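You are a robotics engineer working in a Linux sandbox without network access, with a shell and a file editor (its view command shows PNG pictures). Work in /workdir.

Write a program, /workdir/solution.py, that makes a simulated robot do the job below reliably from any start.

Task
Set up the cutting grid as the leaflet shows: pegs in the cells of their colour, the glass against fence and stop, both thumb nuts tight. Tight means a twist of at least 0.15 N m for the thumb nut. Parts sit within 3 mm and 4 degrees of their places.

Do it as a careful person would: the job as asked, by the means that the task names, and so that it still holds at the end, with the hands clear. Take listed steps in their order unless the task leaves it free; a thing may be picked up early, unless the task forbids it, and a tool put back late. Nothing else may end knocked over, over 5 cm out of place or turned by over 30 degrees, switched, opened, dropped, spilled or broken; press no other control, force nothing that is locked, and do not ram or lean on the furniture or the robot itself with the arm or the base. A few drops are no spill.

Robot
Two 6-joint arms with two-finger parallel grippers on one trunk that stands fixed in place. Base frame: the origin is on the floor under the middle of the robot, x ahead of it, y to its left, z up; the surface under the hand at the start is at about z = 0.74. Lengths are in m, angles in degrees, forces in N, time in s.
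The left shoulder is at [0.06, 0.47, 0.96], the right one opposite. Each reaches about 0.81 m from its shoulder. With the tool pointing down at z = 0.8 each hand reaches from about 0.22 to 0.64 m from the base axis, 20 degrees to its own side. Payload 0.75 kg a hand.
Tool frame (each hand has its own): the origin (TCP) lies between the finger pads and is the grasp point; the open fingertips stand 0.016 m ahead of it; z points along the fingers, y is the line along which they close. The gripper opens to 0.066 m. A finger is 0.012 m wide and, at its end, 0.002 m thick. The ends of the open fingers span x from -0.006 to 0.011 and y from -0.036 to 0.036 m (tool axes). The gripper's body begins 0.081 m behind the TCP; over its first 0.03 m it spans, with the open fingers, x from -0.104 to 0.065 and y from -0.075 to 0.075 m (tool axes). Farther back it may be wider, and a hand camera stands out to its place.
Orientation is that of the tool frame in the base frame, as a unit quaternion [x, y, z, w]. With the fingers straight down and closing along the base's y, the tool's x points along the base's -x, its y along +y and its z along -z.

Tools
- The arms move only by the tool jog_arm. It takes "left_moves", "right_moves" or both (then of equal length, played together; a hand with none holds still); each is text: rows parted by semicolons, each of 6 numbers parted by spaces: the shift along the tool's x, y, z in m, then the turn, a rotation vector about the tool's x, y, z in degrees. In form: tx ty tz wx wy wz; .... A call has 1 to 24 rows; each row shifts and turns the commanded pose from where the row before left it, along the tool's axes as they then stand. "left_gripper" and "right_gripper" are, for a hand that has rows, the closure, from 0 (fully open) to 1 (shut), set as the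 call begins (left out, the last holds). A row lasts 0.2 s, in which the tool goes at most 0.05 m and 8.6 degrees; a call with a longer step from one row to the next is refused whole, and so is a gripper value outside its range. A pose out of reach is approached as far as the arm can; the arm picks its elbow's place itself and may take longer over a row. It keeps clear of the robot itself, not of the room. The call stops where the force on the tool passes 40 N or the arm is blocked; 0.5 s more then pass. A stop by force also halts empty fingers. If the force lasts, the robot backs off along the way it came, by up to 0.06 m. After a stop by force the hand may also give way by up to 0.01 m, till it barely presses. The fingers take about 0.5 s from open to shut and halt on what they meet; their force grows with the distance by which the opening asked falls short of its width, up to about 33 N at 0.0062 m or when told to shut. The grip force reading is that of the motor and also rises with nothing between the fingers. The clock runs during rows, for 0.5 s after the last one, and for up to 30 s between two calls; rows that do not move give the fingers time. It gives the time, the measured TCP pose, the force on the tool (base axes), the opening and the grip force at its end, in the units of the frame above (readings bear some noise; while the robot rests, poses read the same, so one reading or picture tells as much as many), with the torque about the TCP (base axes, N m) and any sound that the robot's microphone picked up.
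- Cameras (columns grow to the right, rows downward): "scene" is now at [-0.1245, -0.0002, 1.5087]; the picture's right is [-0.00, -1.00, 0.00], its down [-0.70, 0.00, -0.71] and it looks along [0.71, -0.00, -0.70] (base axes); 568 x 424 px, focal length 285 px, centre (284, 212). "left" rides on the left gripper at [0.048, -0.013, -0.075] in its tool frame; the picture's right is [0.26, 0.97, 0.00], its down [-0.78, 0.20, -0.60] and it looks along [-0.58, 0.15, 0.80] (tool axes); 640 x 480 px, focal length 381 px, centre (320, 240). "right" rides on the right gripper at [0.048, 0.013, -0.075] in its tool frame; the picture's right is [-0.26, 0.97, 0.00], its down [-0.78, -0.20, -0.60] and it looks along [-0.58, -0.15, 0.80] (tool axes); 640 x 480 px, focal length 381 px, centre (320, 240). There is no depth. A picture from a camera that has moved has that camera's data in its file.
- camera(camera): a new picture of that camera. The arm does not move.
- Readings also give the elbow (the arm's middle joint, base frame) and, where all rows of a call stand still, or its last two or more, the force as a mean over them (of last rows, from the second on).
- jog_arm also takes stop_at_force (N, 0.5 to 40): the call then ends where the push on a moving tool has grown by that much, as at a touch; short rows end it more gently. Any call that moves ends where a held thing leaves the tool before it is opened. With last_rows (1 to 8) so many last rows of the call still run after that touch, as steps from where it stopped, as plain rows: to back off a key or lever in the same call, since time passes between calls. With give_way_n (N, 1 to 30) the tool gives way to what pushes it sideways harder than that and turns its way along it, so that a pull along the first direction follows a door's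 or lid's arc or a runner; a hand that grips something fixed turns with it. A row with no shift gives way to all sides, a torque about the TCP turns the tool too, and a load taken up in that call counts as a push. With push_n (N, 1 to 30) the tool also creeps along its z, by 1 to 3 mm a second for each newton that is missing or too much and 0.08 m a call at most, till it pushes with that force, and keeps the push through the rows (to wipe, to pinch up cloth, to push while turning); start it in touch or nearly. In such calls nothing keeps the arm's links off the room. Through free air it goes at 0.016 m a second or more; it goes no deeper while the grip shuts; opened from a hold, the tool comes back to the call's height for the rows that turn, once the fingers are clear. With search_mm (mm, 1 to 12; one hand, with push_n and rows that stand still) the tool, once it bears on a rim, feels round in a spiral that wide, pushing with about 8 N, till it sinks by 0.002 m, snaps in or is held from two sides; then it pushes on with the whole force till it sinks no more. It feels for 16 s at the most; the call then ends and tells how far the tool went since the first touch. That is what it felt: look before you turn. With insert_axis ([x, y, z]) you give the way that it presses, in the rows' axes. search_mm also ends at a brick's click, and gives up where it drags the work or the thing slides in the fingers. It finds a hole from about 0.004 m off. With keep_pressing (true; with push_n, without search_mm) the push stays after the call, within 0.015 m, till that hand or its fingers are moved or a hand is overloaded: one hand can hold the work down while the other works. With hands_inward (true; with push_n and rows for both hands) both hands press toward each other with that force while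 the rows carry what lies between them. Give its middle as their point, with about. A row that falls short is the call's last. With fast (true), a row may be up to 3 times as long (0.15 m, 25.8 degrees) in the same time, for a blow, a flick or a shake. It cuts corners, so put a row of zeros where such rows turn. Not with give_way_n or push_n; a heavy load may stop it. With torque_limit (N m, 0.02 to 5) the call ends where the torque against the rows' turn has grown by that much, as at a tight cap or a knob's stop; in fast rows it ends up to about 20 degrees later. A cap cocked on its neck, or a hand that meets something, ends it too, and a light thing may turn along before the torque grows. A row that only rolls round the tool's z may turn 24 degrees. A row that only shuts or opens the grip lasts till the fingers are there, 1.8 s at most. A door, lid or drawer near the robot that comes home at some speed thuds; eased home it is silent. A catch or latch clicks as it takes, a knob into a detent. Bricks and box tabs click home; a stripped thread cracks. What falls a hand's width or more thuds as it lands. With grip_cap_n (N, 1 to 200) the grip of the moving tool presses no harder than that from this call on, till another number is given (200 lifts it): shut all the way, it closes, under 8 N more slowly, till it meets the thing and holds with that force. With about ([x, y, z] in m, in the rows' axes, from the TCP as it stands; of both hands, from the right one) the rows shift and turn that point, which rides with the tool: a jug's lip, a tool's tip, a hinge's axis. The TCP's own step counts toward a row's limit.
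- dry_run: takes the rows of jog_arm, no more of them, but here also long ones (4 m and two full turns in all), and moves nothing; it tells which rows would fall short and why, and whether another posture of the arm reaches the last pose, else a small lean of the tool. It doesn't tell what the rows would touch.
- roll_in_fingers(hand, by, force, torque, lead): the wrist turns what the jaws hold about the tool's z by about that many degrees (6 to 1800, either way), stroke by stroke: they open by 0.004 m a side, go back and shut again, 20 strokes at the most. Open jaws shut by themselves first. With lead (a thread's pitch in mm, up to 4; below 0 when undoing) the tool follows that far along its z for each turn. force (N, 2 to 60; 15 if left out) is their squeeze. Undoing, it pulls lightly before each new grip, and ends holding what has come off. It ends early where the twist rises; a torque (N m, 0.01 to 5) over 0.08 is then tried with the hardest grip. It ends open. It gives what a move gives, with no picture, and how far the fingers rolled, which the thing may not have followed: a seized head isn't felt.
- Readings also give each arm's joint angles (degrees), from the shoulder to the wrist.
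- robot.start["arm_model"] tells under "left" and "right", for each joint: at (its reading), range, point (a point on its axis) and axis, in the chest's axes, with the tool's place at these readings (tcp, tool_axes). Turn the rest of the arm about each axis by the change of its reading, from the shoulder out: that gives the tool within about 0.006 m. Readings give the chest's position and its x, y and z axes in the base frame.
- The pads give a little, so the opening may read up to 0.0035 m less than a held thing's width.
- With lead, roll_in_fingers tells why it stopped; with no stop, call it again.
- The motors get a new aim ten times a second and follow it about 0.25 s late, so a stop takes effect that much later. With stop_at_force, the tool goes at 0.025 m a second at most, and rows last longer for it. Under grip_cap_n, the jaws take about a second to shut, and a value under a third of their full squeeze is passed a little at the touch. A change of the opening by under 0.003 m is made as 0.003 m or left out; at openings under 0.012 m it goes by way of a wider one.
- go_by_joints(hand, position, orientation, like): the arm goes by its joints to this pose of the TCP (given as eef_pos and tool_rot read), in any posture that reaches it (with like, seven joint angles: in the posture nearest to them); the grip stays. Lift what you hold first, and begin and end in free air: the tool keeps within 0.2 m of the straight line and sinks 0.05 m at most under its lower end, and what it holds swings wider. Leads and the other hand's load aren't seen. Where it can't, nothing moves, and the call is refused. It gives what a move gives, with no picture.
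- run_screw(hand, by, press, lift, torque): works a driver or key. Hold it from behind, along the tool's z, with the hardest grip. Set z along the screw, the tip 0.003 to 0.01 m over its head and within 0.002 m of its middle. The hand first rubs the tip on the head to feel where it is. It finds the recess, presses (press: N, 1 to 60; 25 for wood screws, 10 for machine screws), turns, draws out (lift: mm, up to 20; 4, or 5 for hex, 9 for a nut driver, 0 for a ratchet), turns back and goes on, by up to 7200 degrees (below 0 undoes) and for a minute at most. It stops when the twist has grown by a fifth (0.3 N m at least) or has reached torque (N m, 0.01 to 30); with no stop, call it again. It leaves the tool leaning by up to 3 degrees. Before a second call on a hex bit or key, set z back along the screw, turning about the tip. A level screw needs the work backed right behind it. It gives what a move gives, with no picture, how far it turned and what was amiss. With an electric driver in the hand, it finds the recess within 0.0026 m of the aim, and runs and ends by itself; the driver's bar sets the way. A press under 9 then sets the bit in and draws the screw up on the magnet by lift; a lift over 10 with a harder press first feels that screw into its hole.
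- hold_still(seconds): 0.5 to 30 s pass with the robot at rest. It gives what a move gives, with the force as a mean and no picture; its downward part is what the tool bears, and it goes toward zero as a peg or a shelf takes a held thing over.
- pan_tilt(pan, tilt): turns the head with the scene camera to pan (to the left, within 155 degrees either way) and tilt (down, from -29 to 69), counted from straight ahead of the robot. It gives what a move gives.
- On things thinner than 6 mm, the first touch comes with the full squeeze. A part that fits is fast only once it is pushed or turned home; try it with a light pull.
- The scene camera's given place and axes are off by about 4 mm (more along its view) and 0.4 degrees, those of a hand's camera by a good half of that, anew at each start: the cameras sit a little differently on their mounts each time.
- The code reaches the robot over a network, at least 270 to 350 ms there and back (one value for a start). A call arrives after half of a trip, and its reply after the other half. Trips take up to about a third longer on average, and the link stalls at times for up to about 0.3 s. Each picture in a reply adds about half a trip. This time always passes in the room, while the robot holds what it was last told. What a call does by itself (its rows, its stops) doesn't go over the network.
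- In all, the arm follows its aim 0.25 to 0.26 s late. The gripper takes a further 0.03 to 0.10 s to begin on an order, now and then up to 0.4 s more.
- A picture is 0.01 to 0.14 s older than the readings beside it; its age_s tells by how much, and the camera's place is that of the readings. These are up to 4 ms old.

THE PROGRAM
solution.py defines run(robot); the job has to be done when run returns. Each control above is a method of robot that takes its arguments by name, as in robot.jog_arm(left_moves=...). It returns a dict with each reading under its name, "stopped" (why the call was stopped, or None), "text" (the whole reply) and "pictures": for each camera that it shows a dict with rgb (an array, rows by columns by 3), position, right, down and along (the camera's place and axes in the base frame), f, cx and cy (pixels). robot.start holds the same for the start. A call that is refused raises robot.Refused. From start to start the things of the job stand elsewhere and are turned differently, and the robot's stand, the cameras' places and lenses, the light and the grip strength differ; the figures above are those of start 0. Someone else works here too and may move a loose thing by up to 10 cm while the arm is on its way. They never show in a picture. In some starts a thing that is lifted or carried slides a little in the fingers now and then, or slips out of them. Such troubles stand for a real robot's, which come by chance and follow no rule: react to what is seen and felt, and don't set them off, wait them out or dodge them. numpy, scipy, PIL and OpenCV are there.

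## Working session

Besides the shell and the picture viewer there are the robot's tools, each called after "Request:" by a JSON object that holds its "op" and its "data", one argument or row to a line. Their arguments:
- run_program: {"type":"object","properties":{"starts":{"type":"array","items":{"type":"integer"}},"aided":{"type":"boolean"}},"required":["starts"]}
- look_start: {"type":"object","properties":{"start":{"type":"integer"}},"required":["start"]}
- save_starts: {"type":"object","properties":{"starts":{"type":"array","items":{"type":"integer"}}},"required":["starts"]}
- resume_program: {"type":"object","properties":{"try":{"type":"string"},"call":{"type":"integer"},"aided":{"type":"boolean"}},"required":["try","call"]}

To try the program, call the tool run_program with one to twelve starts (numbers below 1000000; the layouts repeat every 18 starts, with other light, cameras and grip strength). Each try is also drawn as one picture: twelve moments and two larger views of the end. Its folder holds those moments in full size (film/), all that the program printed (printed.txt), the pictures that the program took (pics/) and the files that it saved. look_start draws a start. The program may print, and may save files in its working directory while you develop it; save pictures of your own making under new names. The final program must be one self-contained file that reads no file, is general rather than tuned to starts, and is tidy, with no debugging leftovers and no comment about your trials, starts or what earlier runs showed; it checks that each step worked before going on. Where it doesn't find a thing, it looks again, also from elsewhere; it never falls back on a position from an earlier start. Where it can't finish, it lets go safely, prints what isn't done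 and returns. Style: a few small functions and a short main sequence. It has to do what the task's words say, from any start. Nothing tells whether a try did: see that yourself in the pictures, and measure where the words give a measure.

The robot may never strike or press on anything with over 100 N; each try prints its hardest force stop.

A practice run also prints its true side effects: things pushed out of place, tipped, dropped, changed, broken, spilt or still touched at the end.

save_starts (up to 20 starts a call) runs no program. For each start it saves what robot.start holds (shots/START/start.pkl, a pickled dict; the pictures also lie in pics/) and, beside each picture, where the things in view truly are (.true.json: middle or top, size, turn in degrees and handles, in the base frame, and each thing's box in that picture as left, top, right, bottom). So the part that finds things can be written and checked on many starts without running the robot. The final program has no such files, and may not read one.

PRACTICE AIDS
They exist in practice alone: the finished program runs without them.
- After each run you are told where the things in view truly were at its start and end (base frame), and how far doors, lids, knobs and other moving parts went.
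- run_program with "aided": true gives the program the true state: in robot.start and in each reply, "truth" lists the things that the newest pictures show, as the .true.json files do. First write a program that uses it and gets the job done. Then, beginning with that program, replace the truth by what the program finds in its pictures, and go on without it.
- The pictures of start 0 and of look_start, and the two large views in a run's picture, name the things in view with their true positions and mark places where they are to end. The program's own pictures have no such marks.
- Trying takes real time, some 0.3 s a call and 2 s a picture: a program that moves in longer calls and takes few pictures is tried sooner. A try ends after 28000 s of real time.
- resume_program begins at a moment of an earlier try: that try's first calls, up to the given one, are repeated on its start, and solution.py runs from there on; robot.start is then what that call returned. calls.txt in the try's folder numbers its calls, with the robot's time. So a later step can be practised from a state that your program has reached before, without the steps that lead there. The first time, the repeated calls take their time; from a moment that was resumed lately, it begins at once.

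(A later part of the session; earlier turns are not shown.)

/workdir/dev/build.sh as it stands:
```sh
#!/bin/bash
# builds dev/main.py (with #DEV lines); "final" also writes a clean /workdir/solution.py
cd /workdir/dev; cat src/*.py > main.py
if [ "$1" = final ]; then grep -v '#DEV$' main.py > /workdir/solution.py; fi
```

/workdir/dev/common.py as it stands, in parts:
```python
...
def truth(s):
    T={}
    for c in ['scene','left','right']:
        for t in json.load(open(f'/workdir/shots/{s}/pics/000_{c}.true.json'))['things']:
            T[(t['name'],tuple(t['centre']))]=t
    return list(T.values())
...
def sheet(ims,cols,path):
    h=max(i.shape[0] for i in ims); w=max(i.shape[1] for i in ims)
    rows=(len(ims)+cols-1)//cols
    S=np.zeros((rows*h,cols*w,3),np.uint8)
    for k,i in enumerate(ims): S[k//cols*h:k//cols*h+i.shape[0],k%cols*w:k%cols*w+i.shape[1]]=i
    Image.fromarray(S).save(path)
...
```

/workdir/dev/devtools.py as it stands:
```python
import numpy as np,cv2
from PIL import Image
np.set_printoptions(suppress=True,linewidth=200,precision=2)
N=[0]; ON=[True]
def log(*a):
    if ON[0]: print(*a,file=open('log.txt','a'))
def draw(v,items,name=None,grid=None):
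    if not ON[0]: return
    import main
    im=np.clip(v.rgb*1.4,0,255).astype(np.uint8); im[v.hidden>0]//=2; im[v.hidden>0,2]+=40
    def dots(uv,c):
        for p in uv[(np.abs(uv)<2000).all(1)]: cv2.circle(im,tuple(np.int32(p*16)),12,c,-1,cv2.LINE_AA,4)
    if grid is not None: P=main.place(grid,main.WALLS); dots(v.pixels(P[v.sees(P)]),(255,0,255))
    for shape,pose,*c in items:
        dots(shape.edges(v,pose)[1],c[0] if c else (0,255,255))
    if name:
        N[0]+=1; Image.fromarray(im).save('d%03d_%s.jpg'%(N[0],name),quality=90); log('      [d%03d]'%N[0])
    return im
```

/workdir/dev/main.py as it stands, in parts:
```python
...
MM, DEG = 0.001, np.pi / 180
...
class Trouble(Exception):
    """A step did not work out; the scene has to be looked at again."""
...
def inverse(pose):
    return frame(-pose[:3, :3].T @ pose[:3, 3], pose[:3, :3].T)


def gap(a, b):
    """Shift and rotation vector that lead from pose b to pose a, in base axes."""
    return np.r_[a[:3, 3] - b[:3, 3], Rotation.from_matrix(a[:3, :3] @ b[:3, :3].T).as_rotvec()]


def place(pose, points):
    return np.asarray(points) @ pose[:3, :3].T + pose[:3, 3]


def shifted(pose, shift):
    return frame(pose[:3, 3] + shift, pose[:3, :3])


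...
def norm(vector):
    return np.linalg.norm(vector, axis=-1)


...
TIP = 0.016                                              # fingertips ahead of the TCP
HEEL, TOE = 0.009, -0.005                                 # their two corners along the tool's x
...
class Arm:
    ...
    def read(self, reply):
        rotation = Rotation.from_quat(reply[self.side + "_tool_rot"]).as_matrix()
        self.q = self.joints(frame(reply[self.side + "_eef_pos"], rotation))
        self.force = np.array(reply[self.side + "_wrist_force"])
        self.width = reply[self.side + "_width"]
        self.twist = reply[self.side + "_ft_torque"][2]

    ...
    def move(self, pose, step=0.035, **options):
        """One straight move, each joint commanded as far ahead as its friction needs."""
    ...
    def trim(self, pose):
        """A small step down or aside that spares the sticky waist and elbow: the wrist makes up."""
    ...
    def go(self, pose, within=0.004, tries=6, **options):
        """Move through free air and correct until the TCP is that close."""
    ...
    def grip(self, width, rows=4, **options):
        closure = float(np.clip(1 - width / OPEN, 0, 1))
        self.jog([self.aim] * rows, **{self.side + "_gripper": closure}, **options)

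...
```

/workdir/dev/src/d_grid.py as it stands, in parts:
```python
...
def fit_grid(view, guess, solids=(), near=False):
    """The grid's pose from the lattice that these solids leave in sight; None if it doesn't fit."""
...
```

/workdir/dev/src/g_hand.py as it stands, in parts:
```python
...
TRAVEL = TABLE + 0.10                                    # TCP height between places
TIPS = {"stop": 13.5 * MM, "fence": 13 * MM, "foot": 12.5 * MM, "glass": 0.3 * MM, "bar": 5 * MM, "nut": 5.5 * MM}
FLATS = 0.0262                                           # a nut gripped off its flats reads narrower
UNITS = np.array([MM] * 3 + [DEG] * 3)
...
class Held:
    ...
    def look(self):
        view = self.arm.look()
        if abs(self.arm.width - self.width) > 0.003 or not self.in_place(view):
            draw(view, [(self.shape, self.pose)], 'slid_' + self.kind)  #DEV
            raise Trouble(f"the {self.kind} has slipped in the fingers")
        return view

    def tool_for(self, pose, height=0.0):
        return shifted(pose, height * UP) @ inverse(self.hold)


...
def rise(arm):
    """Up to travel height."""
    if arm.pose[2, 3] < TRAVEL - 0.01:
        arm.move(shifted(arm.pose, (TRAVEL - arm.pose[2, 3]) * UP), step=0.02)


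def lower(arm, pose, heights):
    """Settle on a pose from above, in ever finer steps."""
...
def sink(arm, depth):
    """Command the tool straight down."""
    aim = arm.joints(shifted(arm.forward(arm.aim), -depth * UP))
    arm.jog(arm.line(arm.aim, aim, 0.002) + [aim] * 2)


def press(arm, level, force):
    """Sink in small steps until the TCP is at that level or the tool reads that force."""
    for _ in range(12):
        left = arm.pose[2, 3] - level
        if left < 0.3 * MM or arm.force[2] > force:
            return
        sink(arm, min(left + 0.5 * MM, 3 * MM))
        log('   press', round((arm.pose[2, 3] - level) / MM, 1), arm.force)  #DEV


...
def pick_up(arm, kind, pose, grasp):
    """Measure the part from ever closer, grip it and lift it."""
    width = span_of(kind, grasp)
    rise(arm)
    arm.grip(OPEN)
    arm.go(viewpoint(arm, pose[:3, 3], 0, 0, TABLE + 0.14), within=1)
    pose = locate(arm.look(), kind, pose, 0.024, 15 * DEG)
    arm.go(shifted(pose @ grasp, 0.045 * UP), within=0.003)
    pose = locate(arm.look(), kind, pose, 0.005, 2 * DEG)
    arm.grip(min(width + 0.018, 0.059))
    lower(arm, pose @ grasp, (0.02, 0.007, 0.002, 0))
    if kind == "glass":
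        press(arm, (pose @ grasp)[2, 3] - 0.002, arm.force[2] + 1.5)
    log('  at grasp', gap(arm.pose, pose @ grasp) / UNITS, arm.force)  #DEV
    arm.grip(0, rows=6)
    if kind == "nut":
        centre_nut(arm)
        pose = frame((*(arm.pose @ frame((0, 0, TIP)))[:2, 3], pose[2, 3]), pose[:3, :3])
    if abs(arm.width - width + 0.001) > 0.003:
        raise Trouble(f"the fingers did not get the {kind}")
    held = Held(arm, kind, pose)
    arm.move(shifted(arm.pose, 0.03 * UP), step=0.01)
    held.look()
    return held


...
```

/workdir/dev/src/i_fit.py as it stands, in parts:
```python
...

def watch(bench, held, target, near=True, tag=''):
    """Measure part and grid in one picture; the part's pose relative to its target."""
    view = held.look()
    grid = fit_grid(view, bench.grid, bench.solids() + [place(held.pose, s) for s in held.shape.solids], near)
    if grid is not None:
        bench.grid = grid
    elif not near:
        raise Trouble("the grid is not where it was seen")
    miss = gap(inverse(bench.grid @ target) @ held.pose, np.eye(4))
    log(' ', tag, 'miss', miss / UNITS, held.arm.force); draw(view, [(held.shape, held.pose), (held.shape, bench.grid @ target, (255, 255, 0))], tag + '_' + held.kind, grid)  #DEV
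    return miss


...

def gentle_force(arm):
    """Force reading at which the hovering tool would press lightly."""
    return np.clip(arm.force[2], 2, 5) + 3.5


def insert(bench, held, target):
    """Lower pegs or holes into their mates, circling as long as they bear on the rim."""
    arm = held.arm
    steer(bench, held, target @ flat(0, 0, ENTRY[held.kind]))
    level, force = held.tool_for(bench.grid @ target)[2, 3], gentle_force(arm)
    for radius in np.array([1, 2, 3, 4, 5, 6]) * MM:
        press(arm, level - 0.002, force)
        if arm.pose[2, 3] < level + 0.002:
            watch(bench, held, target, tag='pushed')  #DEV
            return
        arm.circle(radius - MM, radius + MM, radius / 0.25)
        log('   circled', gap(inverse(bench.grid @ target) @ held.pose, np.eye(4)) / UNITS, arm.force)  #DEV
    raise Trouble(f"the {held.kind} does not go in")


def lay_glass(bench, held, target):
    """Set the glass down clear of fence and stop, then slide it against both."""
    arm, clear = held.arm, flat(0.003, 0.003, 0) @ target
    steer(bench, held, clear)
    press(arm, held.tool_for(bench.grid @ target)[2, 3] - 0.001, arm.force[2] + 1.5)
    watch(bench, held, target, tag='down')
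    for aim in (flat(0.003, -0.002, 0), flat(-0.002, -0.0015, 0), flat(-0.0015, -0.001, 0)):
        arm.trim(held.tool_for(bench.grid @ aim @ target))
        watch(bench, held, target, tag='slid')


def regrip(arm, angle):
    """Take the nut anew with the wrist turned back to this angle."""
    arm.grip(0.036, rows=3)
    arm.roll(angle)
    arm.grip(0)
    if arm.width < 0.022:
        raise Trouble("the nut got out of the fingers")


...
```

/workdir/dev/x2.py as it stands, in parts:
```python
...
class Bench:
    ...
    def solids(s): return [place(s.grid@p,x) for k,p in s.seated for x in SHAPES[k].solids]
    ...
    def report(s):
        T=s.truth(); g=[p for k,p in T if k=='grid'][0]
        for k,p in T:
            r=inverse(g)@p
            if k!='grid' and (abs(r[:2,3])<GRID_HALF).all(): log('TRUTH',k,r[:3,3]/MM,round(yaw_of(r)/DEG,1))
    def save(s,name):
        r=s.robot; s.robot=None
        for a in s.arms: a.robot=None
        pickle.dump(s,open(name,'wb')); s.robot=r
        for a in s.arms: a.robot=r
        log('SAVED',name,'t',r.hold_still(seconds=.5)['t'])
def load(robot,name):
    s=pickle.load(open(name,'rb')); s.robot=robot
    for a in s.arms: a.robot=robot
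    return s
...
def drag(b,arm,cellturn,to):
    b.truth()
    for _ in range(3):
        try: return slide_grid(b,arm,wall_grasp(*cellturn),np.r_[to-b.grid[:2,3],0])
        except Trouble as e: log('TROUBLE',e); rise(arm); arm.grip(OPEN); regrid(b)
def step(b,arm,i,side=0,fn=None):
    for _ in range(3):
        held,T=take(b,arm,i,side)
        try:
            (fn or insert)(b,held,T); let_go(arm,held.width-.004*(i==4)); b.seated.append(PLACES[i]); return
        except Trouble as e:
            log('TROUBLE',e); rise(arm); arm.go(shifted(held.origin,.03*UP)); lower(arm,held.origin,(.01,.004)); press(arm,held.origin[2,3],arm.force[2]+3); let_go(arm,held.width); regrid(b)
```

Request:
{"op": "resume_program", "data": {
  "try": "027_start4",
  "call": 208,
  "aided": true
}}

```text
start 4: the program ran to its end; ended at 525 s after 63 calls; force stops 0; side effects: none; picture: runs/039_start4/film.png
truly, at the start (base frame, m): waffle cutting grid middle [0.402, -0.096, 0.748], turned -94.0 degrees; squaring fence middle [0.443, 0.325, 0.752], turned 139.0 degrees; glass stop middle [0.46, 0.143, 0.753], turned -167.0 degrees; bar foot middle [0.37, 0.182, 0.757], turned -91.0 degrees; bar foot middle [0.31, -0.416, 0.757], turned -27.0 degrees; long teal glass strip middle [0.556, 0.21, 0.759], turned -90.0 degrees; guide bar middle [0.54, -0.361, 0.747], turned 28.0 degrees; thumb nut middle [0.433, -0.283, 0.748], turned -176.0 degrees; thumb nut middle [0.326, -0.297, 0.748], turned 140.0 degrees; strip rest middle [0.556, 0.21, 0.749], turned -90.0 degrees
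truly, at the end (base frame, m): waffle cutting grid middle [0.341, 0.037, 0.748], turned -91.0 degrees; squaring fence middle [0.298, 0.119, 0.758], turned 89.0 degrees; glass stop middle [0.344, 0.154, 0.759], turned -92.0 degrees; bar foot middle [0.26, 0.039, 0.763], turned -91.0 degrees; bar foot middle [0.422, 0.035, 0.763], turned 89.0 degrees; long teal glass strip middle [0.332, 0.058, 0.757], turned -92.0 degrees; guide bar middle [0.54, -0.361, 0.747], turned 28.0 degrees; thumb nut middle [0.433, -0.283, 0.748], turned -176.0 degrees; thumb nut middle [0.326, -0.297, 0.748], turned 140.0 degrees
```

```bash
cd /workdir/dev; W=230 ./lg 039
```

```text
   grid fit 778 778 misfit 0.0 [-0.8 -0.4 -0.2  0.  -0.1  0. ]
   grid fit 473 487 misfit 0.0 [ 0.2 -0.4 -0.3 -0.1  0.1 -0.1]
  over cell [ 0.74  0.64  8.5   0.15 -0.1   0.26] [2.5 2.1 5.4]
   press 5.4 [2.6 1.8 4.3]
   press 1.7 [1.1 0.6 4.5]
   press 0.1 [0.9 0.2 5.9]
  in cell [-0.28  0.67  0.07  0.32  0.01  0.27] [0.9 0.2 5.9]
  walls 0.0203 [ 0.04  0.63 -0.02  0.41 -0.04  0.09] [2.3 0.1 7.4]
  slid 0.0203 [ 3.98 -3.11 -0.03  0.16 -0.11 -0.12] [ -3.4 -11.4   6.7]
   grid fit 760 760 misfit 0.0 [-1.   2.6 -0.3  0.1  0.1  0.2]
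TRUTH fence [-80.45 -45.84 -10.  ] 180.0
TRUTH stop [-117.03   -1.09  -10.  ] 90.0
TRUTH foot [ -0.17 -81.06 -10.  ] -0.0
TRUTH foot [ -0.83  81.02 -10.  ] -179.0
SAVED s1.pkl t 457.8
===== glass
elbows 42.33012628950174 68.41169059090551
  locate glass 0.92 0.62 [-2.99 -6.17 -0.    0.    0.   -1.57]
  locate glass 1.0 1.0 [ 1.09 -0.52 -0.    0.    0.    0.25]
  at grasp [-2.16  1.25 -3.09  0.29  0.36  0.09] [-16.3   9.6   2.8]
  gripped glass 0.0493 [ 0.   -2.    0.    0.2   0.   -0.09] row 0.42575613544230045
  in hand glass 0.0493 -0.08
  in hand glass 0.0493 -0.21
   grid fit 236 237 misfit 0.0 [ 0.3 -0.8  0.3 -0.1 -0.1 -0. ]
  wide miss [-2.32 -1.04 31.48 -0.34  0.59 -0.1 ] [-4.2  6.6  1.2]
  in hand glass 0.0493 0.04
   grid fit 269 270 misfit 0.0 [-0.3 -0.1  0.1 -0.  -0.  -0. ]
  hover miss [ 0.25  0.91  6.23  0.19 -0.25 -0.15] [ 1.2 -2.7  3.1]
  in hand glass 0.0493 0.05
   grid fit 270 271 misfit 0.0 [-0.2 -0.1 -0.3 -0.   0.  -0. ]
  low miss [-0.47  0.09  3.71 -0.01 -0.09  0.07] [-2.6  2.9  7. ]
   press 4.7 [-3.8  4.2 10.6]
  in hand glass 0.0493 -0.01
   grid fit 262 263 misfit 0.0 [ 0.4 -0.1  0.   0.   0.   0. ]
  down miss [ 2.65  3.08  3.7   0.02 -0.13  0.32] [-3.8  4.2 10.6]
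  in hand glass 0.0493 0.02
   grid fit 269 270 misfit 0.0 [-0.   0.   0.1 -0.   0.   0. ]
  slid miss [ 2.72  3.1   3.94 -0.5  -0.53  0.51] [-1.8  5.1 14.6]
  in hand glass 0.0493 -0.0
   grid fit 253 254 misfit 0.0 [-0.   0.2  0.2 -0.  -0.  -0. ]
  slid miss [ 2.34  3.1   4.12 -0.92 -0.61 -0.3 ] [ 3.1 -0.3 12.5]
  in hand glass 0.0493 0.07
   grid fit 261 262 misfit 0.0 [-1.1  0.8 -0.2  0.   0.   0. ]
  slid miss [ 1.94  2.68  4.48 -1.65 -0.04 -0.7 ] [-0.7  3.9 13.7]
TRUTH fence [-81.24 -44.42 -10.  ] 180.0
TRUTH stop [-117.03    0.96  -10.  ] 89.0
TRUTH foot [ -0.59 -81.02 -10.  ] 0.0
TRUTH foot [  0.59  81.02 -10.  ] 180.0
TRUTH glass [-20.84  -9.37   0.  ] -1.0
SAVED s2.pkl t 524.7
```

```bash
cd /workdir/dev; grep -n "^left" ../runs/039_start4/jog.txt | cut -c1-215 | sed -n '3,30p'; python - <<'E'
from common import *
import glob
fs=sorted(glob.glob('/workdir/runs/039_start4/pics/*left.png')); print([f[-12:-9] for f in fs])
sheet([np.clip(np.array(Image.open(fs[i]).convert('RGB'))*1.3,0,255).astype(np.uint8) for i in (0,1,2,3,6,7)],3,'v.png')
print([t for t in truth(4) if 'rest' in t['name'] or 'glass s' in t['name']])
E
```

```text
19:left 14 aim [-28.27  63.67  39.41  -0.3   76.6   56.85] lag [ 0.11 -0.49 -0.8  -0.16  0.1   0.3 ] [553.  193.9 819.2] [-17.5   9.2   0.5] 0.01 0.0661 {} None []
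20:left 4 aim [-28.27  63.67  39.41  -0.3   76.6   56.85] lag [ 0.11 -0.53 -0.71 -0.27  0.09  0.01] [553.4 194.  819.2] [-5.5  2.4  1.6] 0.06 0.0589 {'left_gripper': 0.10606060606060619} None []
21:left 7 aim [-28.27  65.94  40.03  -0.5   73.61  56.35] lag [ 0.05 -0.44 -0.14 -0.36 -0.23 -0.27] [556.4 192.6 797.4] [-1.8  0.2  3.6] -0.01 0.0589 {} None []
22:left 6 aim [-28.44  67.11  40.95  -0.5   72.13  56.19] lag [-0.1  -0.27 -0.37 -0.15  0.27 -0.31] [554.3 192.7 781.8] [ 4.7 -2.2  3.7] -0.01 0.0589 {} None []
23:left 4 aim [-28.44  67.67  40.95  -0.4   71.82  56.17] lag [-0.11 -0.22 -0.59 -0.17  0.24 -0.32] [553.  194.  775.7] [0.4 1.2 3.6] 0.0 0.0589 {} None []
24:left 3 aim [-28.44  67.81  40.95  -0.47  71.38  56.19] lag [-0.07 -0.45 -0.77 -0.32  0.02 -0.13] [551.7 194.6 771.2] [-16.3   9.6   2.8] -0.01 0.0589 {} None []
25:left 6 aim [-28.44  67.81  40.95  -0.47  71.38  56.19] lag [-0.08 -0.52 -0.66 -0.29  0.1  -0.15] [552.2 194.3 771. ] [ 1.9 -0.8  3.7] -0.01 0.0493 {'left_gripper': 1.0} None []
26:left 7 aim [-28.44  62.85  40.23  -0.47  74.5   56.19] lag [-0.06 -3.14 -0.97 -0.3   0.47 -0.21] [551.9 194.3 796.1] [-0.6 -0.4 -6.1] -0.03 0.0493 {} None []
27:left 6 aim [-28.44  59.64  38.24  -0.47  79.49  56.19] lag [-0.02 -3.25 -0.47 -0.38  0.   -0.13] [552.4 193.9 839.3] [ 6.2 -3.1 -5.7] -0.05 0.0493 {} None []
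28:left 13 aim [-56.77  49.24  65.41  -0.61  62.46  29.22] lag [-0.11 -2.15 -0.59 -0.08  0.32  0.1 ] [332.   40.  813.2] [ 6.1 -9.2 -2.5] -0.02 0.0493 {} None []
29:left 4 aim [-56.77  51.72  65.54  -0.15  62.9   29.49] lag [-0.06 -0.17 -0.61  0.1   0.52  0.06] [330.7  42.8 808. ] [ 0.7 -2.8  3.2] 0.06 0.0493 {} None []
30:left 4 aim [-56.56  52.25  65.54  -0.15  63.11  29.49] lag [ 0.13 -0.57 -0.52 -0.07  0.23  0.03] [329.4  46.4 800.3] [-4.2  6.6  1.2] 0.1 0.0493 {} None []
31:left 5 aim [-56.56  53.61  65.86  -0.15  60.21  29.49] lag [ 0.15 -0.35 -0.31 -0.19 -0.02  0.03] [332.3  42.  789.7] [ 1.1 -3.2  3.8] 0.04 0.0493 {} None []
32:left 5 aim [-56.56  54.95  66.32  -0.36  58.92  29.49] lag [ 0.14 -0.35 -0.45 -0.31  0.29 -0.03] [330.9  43.8 775.2] [ 1.2 -2.7  3.1] -0.01 0.0493 {} None []
33:left 3 aim [-56.56  55.21  66.32  -0.54  58.87  29.43] lag [ 0.11 -0.43 -0.4  -0.39  0.21 -0.09] [330.4  44.6 772.4] [-0.1  0.4  6.3] -0.07 0.0493 {} None []
34:left 3 aim [-56.56  55.26  66.32  -0.73  58.72  29.38] lag [ 0.1  -0.41 -0.36 -0.57  0.03 -0.06] [330.5  44.5 772.4] [-2.6  2.9  7. ] -0.04 0.0493 {} None []
35:left 4 aim [-56.56  55.58  66.35  -0.73  58.36  29.39] lag [ 0.07 -0.04 -0.41 -0.48 -0.15  0.18] [330.6  44.3 772.4] [-3.8  4.2 10.6] 0.02 0.0493 {} None []
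36:left 5 aim [-56.56  56.01  66.35  -2.09  58.69  30.43] lag [-0.23  0.37 -0.3  -0.99  0.03  0.64] [330.8  44.4 772.7] [-1.8  5.1 14.6] 0.09 0.0493 {} None []
37:left 5 aim [-56.56  56.48  66.35  -2.37  60.    31.07] lag [-0.34  0.89 -0.38 -0.99  1.28  0.29] [330.6  44.8 772.9] [ 3.1 -0.3 12.5] -0.01 0.0493 {} None []
38:left 5 aim [-56.56  56.97  66.35  -2.64  61.    30.89] lag [-0.42  1.16  0.17 -0.89  0.96 -0.54] [329.3  46.1 773.4] [-0.7  3.9 13.7] -0.21 0.0493 {} None []
39:left 5 aim [-56.56  56.97  66.35  -2.64  61.    30.89] lag [-0.18  1.18  0.16 -0.46  0.35 -0.35] [325.2  46.1 773.6] [-2.7  6.3 16.8] -0.02 0.0574 {'left_gripper': 0.13181818181818206} None []
40:left 8 aim [-56.56  46.93  63.51  -1.97  69.28  30.58] lag [-0.14 -2.62 -0.86  0.01  0.32 -0.27] [324.4  47.1 837.2] [ 2.9 -2.3 -4.7] 0.03 0.0574 {} None []
41:left 4 aim [-56.56  46.93  63.51  -1.97  69.28  30.58] lag [-0.16 -2.51 -0.81  0.01  0.16 -0.12] [324.5  47.2 838.4] [ 0.6  0.7 -5.8] 0.0 0.0661 {'left_gripper': 0.0} None []
42:left 19 aim [ 24.21 -14.74 112.68  -0.13  79.86  17.44] lag [-0.25 -0.23 -0.57 -0.13  0.19 -0.37] [ 267.9  561.5 1009.6] [-6.3 -3.8 -4.7] 0.04 0.0661 {} None []
['277', '279', '286', '289', '294', '297', '300', '302', '304', '306', '309']
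[{'name': 'glass stop', 'centre': [0.46, 0.143, 0.753], 'size': [0.018, 0.04, 0.026], 'yaw': -167.0, 'tilt': 0, 'foot_top_z': [0.74, 0.766]}, {'name': 'long teal glass strip', 'centre': [0.556, 0.21, 0.759], 'size': [0.17, 0.05, 0.003], 'yaw': -90.0, 'tilt': 0, 'foot_top_z': [0.758, 0.761]}, {'name': 'strip rest', 'centre': [0.556, 0.21, 0.749], 'size': [0.15, 0.06, 0.018], 'yaw': -90.0, 'tilt': 0, 'foot_top_z': [0.74, 0.758]}]
```

View /workdir/dev/v.png

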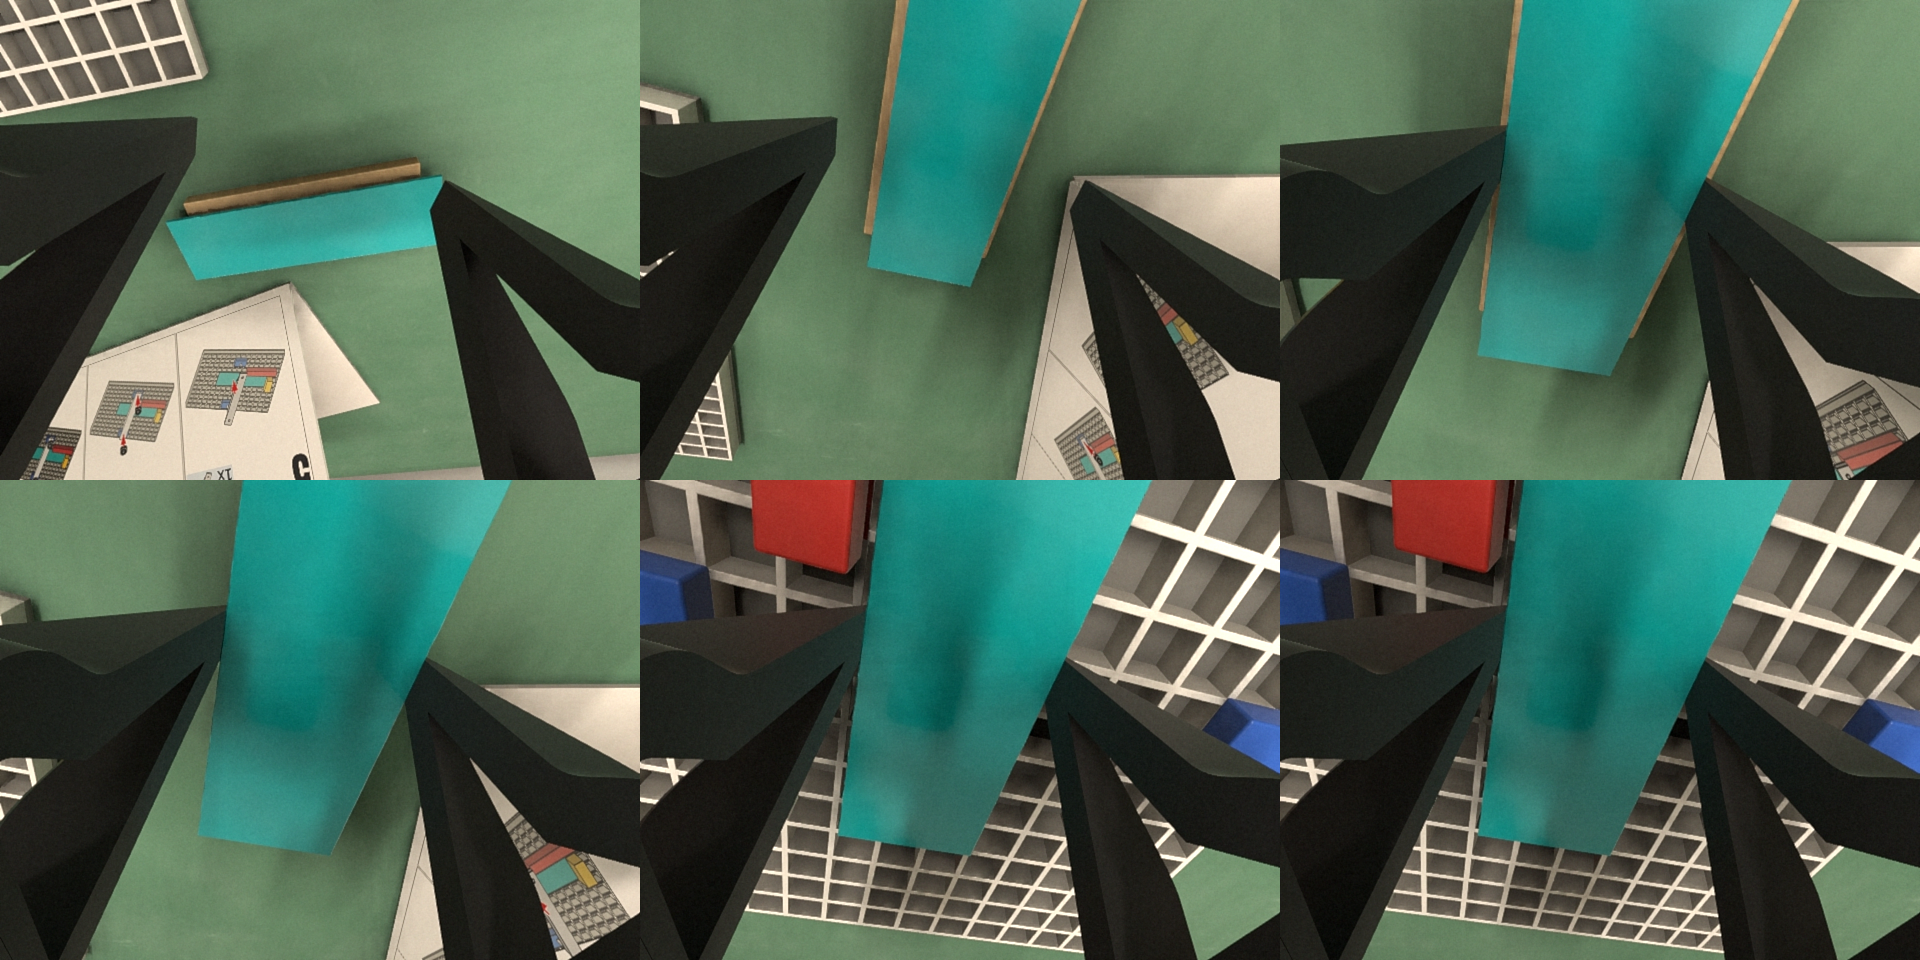

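```bash
cd /workdir/dev; python - <<'E'
p='src/i_fit.py'; s=open(p).read()
a=s.index('def watch('); b=s.index('def gentle_force')
s=s[:a]+'''def watch(bench, held, target, near=True):
    """Measure part and grid in one picture; the part's x, y and yaw off its target, in grid axes."""
    view = held.look()
    grid = fit_grid(view, bench.grid, bench.solids() + [place(held.pose, s) for s in held.shape.solids], near)
    if grid is not None:
        bench.grid = grid
    elif not near:
        raise Trouble("the grid is not where it was seen")
    miss = gap(inverse(bench.grid) @ held.pose, target)
    log('  miss', miss / UNITS, held.arm.force); draw(view, [(held.shape, held.pose), (held.shape, bench.grid @ target, (255, 255, 0))], 'watch_' + held.kind, grid)  #DEV
    return miss[[0, 1, 5]]


def approach(bench, held, target):
    """Carry the part to some millimetres above its target."""
    rise(held.arm)
    held.arm.go(held.tool_for(bench.grid @ target, 0.035))
    watch(bench, held, target, near=False)
    lower(held.arm, held.tool_for(bench.grid @ target), (0.018, 0.007))
    watch(bench, held, target)


def steer(bench, held, target):
    """Bring the part to just above its target."""
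    approach(bench, held, target)
    lower(held.arm, held.tool_for(bench.grid @ target), (0.004, 0.003))
    for _ in range(3):
        miss = watch(bench, held, target)
        if norm(miss[:2]) + abs(miss[2]) * held.shape.size[0] / 2 < 0.6 * MM:
            break
        held.arm.trim(held.tool_for(bench.grid @ target, 0.002))


'''+s[b:]
s=s.replace(", tag='pushed')",")")
a=s.index('def lay_glass'); b=s.index('def regrip')
s=s[:a]+'''def glass_gap(x, y, yaw):
    """Widest gap at the stop or along the fence, for a glass that far off its place."""
    return max(x, y - 0.085 * yaw, y - 0.008 * yaw)


def lay_glass(bench, held, target):
    """Lower the glass clear of fence and stop, take it against both and set it down."""
    arm = held.arm
    tips = max(-place(inverse(held.hold), [(HEEL, 0, TIP), (TOE, 0, TIP)])[:, 2].min(), 0)
    approach(bench, held, shifted(target, (0.006, 0.006, tips)))
    arm.move(held.tool_for(bench.grid @ shifted(target, (0.001, 0.001, tips + 0.004))), step=0.003)
    for push in (0.5, 1, 1.5, 2, 2):
        if glass_gap(*watch(bench, held, target)) < 0.1 * MM and push > 0.5:
            break
        arm.trim(held.tool_for(bench.grid @ shifted(target, (-push * MM, -push * MM, tips + 0.002))))
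    press(arm, held.tool_for(bench.grid @ target, tips + 0.0005)[2, 3], gentle_force(arm) - 1.5)
    watch(bench, held, target)  #DEV


'''+s[b:]
open(p,'w').write(s)
p='src/g_hand.py'; s=open(p).read()
s=s.replace('"glass": 0.3 * MM','"glass": -0.7 * MM')
s=s.replace('''    arm.grip(min(width + 0.018, 0.059))
    lower(arm, pose @ grasp, (0.02, 0.007, 0.002, 0))
    if kind == "glass":
        press(arm, (pose @ grasp)[2, 3] - 0.002, arm.force[2] + 1.5)
    log('  at grasp', gap(arm.pose, pose @ grasp) / UNITS, arm.force)  #DEV
''','''    arm.grip(width + 0.018)
    for height in (0.02, 0.012, 0.012):
        lower(arm, pose @ grasp, (height, 0.007, 0.003))
        press(arm, (pose @ grasp)[2, 3] + 0.0005, gentle_force(arm))
        log('  at grasp', gap(arm.pose, pose @ grasp) / UNITS, arm.force)  #DEV
        if np.abs(gap(arm.pose, pose @ grasp)[:3] / [2.5, 2.5, 1.5]).max() < MM:
            break
''')
s=s.replace("sink(arm, min(left + 0.5 * MM, 3 * MM))","sink(arm, np.clip(0.7 * left, MM, 3 * MM))")
open(p,'w').write(s)
E
grep -n "SAVED" ../runs/039_start4/log.txt; grep "457.8" ../runs/039_start4/calls.txt
cat > ../solution.py <<'E'
import sys; sys.path.insert(0,'/workdir/dev')
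from x2 import *
def run(robot):
    b=load(robot,'/workdir/runs/039_start4/s1.pkl'); L,R=b.arms
    step(b,L,4,0,lay_glass); b.report(); b.save('s2.pkl')
    drag(b,R,(13,5,np.pi),np.array([.335,-.07]))
    step(b,R,5); b.report(); b.save('s3.pkl')
    step(b,R,6,1,screw); step(b,R,7,-1,screw); b.report()
E
./build.sh
```

```text
18:SAVED s1.pkl t 457.8
63:SAVED s2.pkl t 524.7
231 457.8 s hold_still
```

```bash
cd /workdir; ls; ls dev dev/src; wc -l dev/src/*.py; cat solution.py
```

```text
dev
pics
runs
shots
solution.py
start0
dev:
__pycache__
build.sh
cal0.pkl
cal12.pkl
cal4.pkl
cal5.pkl
common.py
dbg.py
devtools.py
kin.py
lay.py
lg
lib0.py
main.py
plot.py
sheet0.png
sheet1.png
sheet2.png
show.py
src
t1.py
t10.py
t11.py
t12.py
t13.py
t14.py
t15.py
t16.py
t17.py
t2.py
t3.py
t4.py
t5.py
t6.py
t7.py
t8.py
t9.py
v.png
v2.png
vis0.py
x1.py
x2.py

dev/src:
a_base.py
b_arm.py
c_view.py
d_grid.py
e_parts.py
f_cal.py
g_hand.py
h_drag.py
i_fit.py
   87 dev/src/a_base.py
  166 dev/src/b_arm.py
  102 dev/src/c_view.py
   89 dev/src/d_grid.py
  113 dev/src/e_parts.py
   56 dev/src/f_cal.py
  158 dev/src/g_hand.py
   46 dev/src/h_drag.py
  127 dev/src/i_fit.py
  944 total
import sys; sys.path.insert(0,'/workdir/dev')
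from x2 import *
def run(robot):
    b=load(robot,'/workdir/runs/039_start4/s1.pkl'); L,R=b.arms
    step(b,L,4,0,lay_glass); b.report(); b.save('s2.pkl')
    drag(b,R,(13,5,np.pi),np.array([.335,-.07]))
    step(b,R,5); b.report(); b.save('s3.pkl')
    step(b,R,6,1,screw); step(b,R,7,-1,screw); b.report()
```

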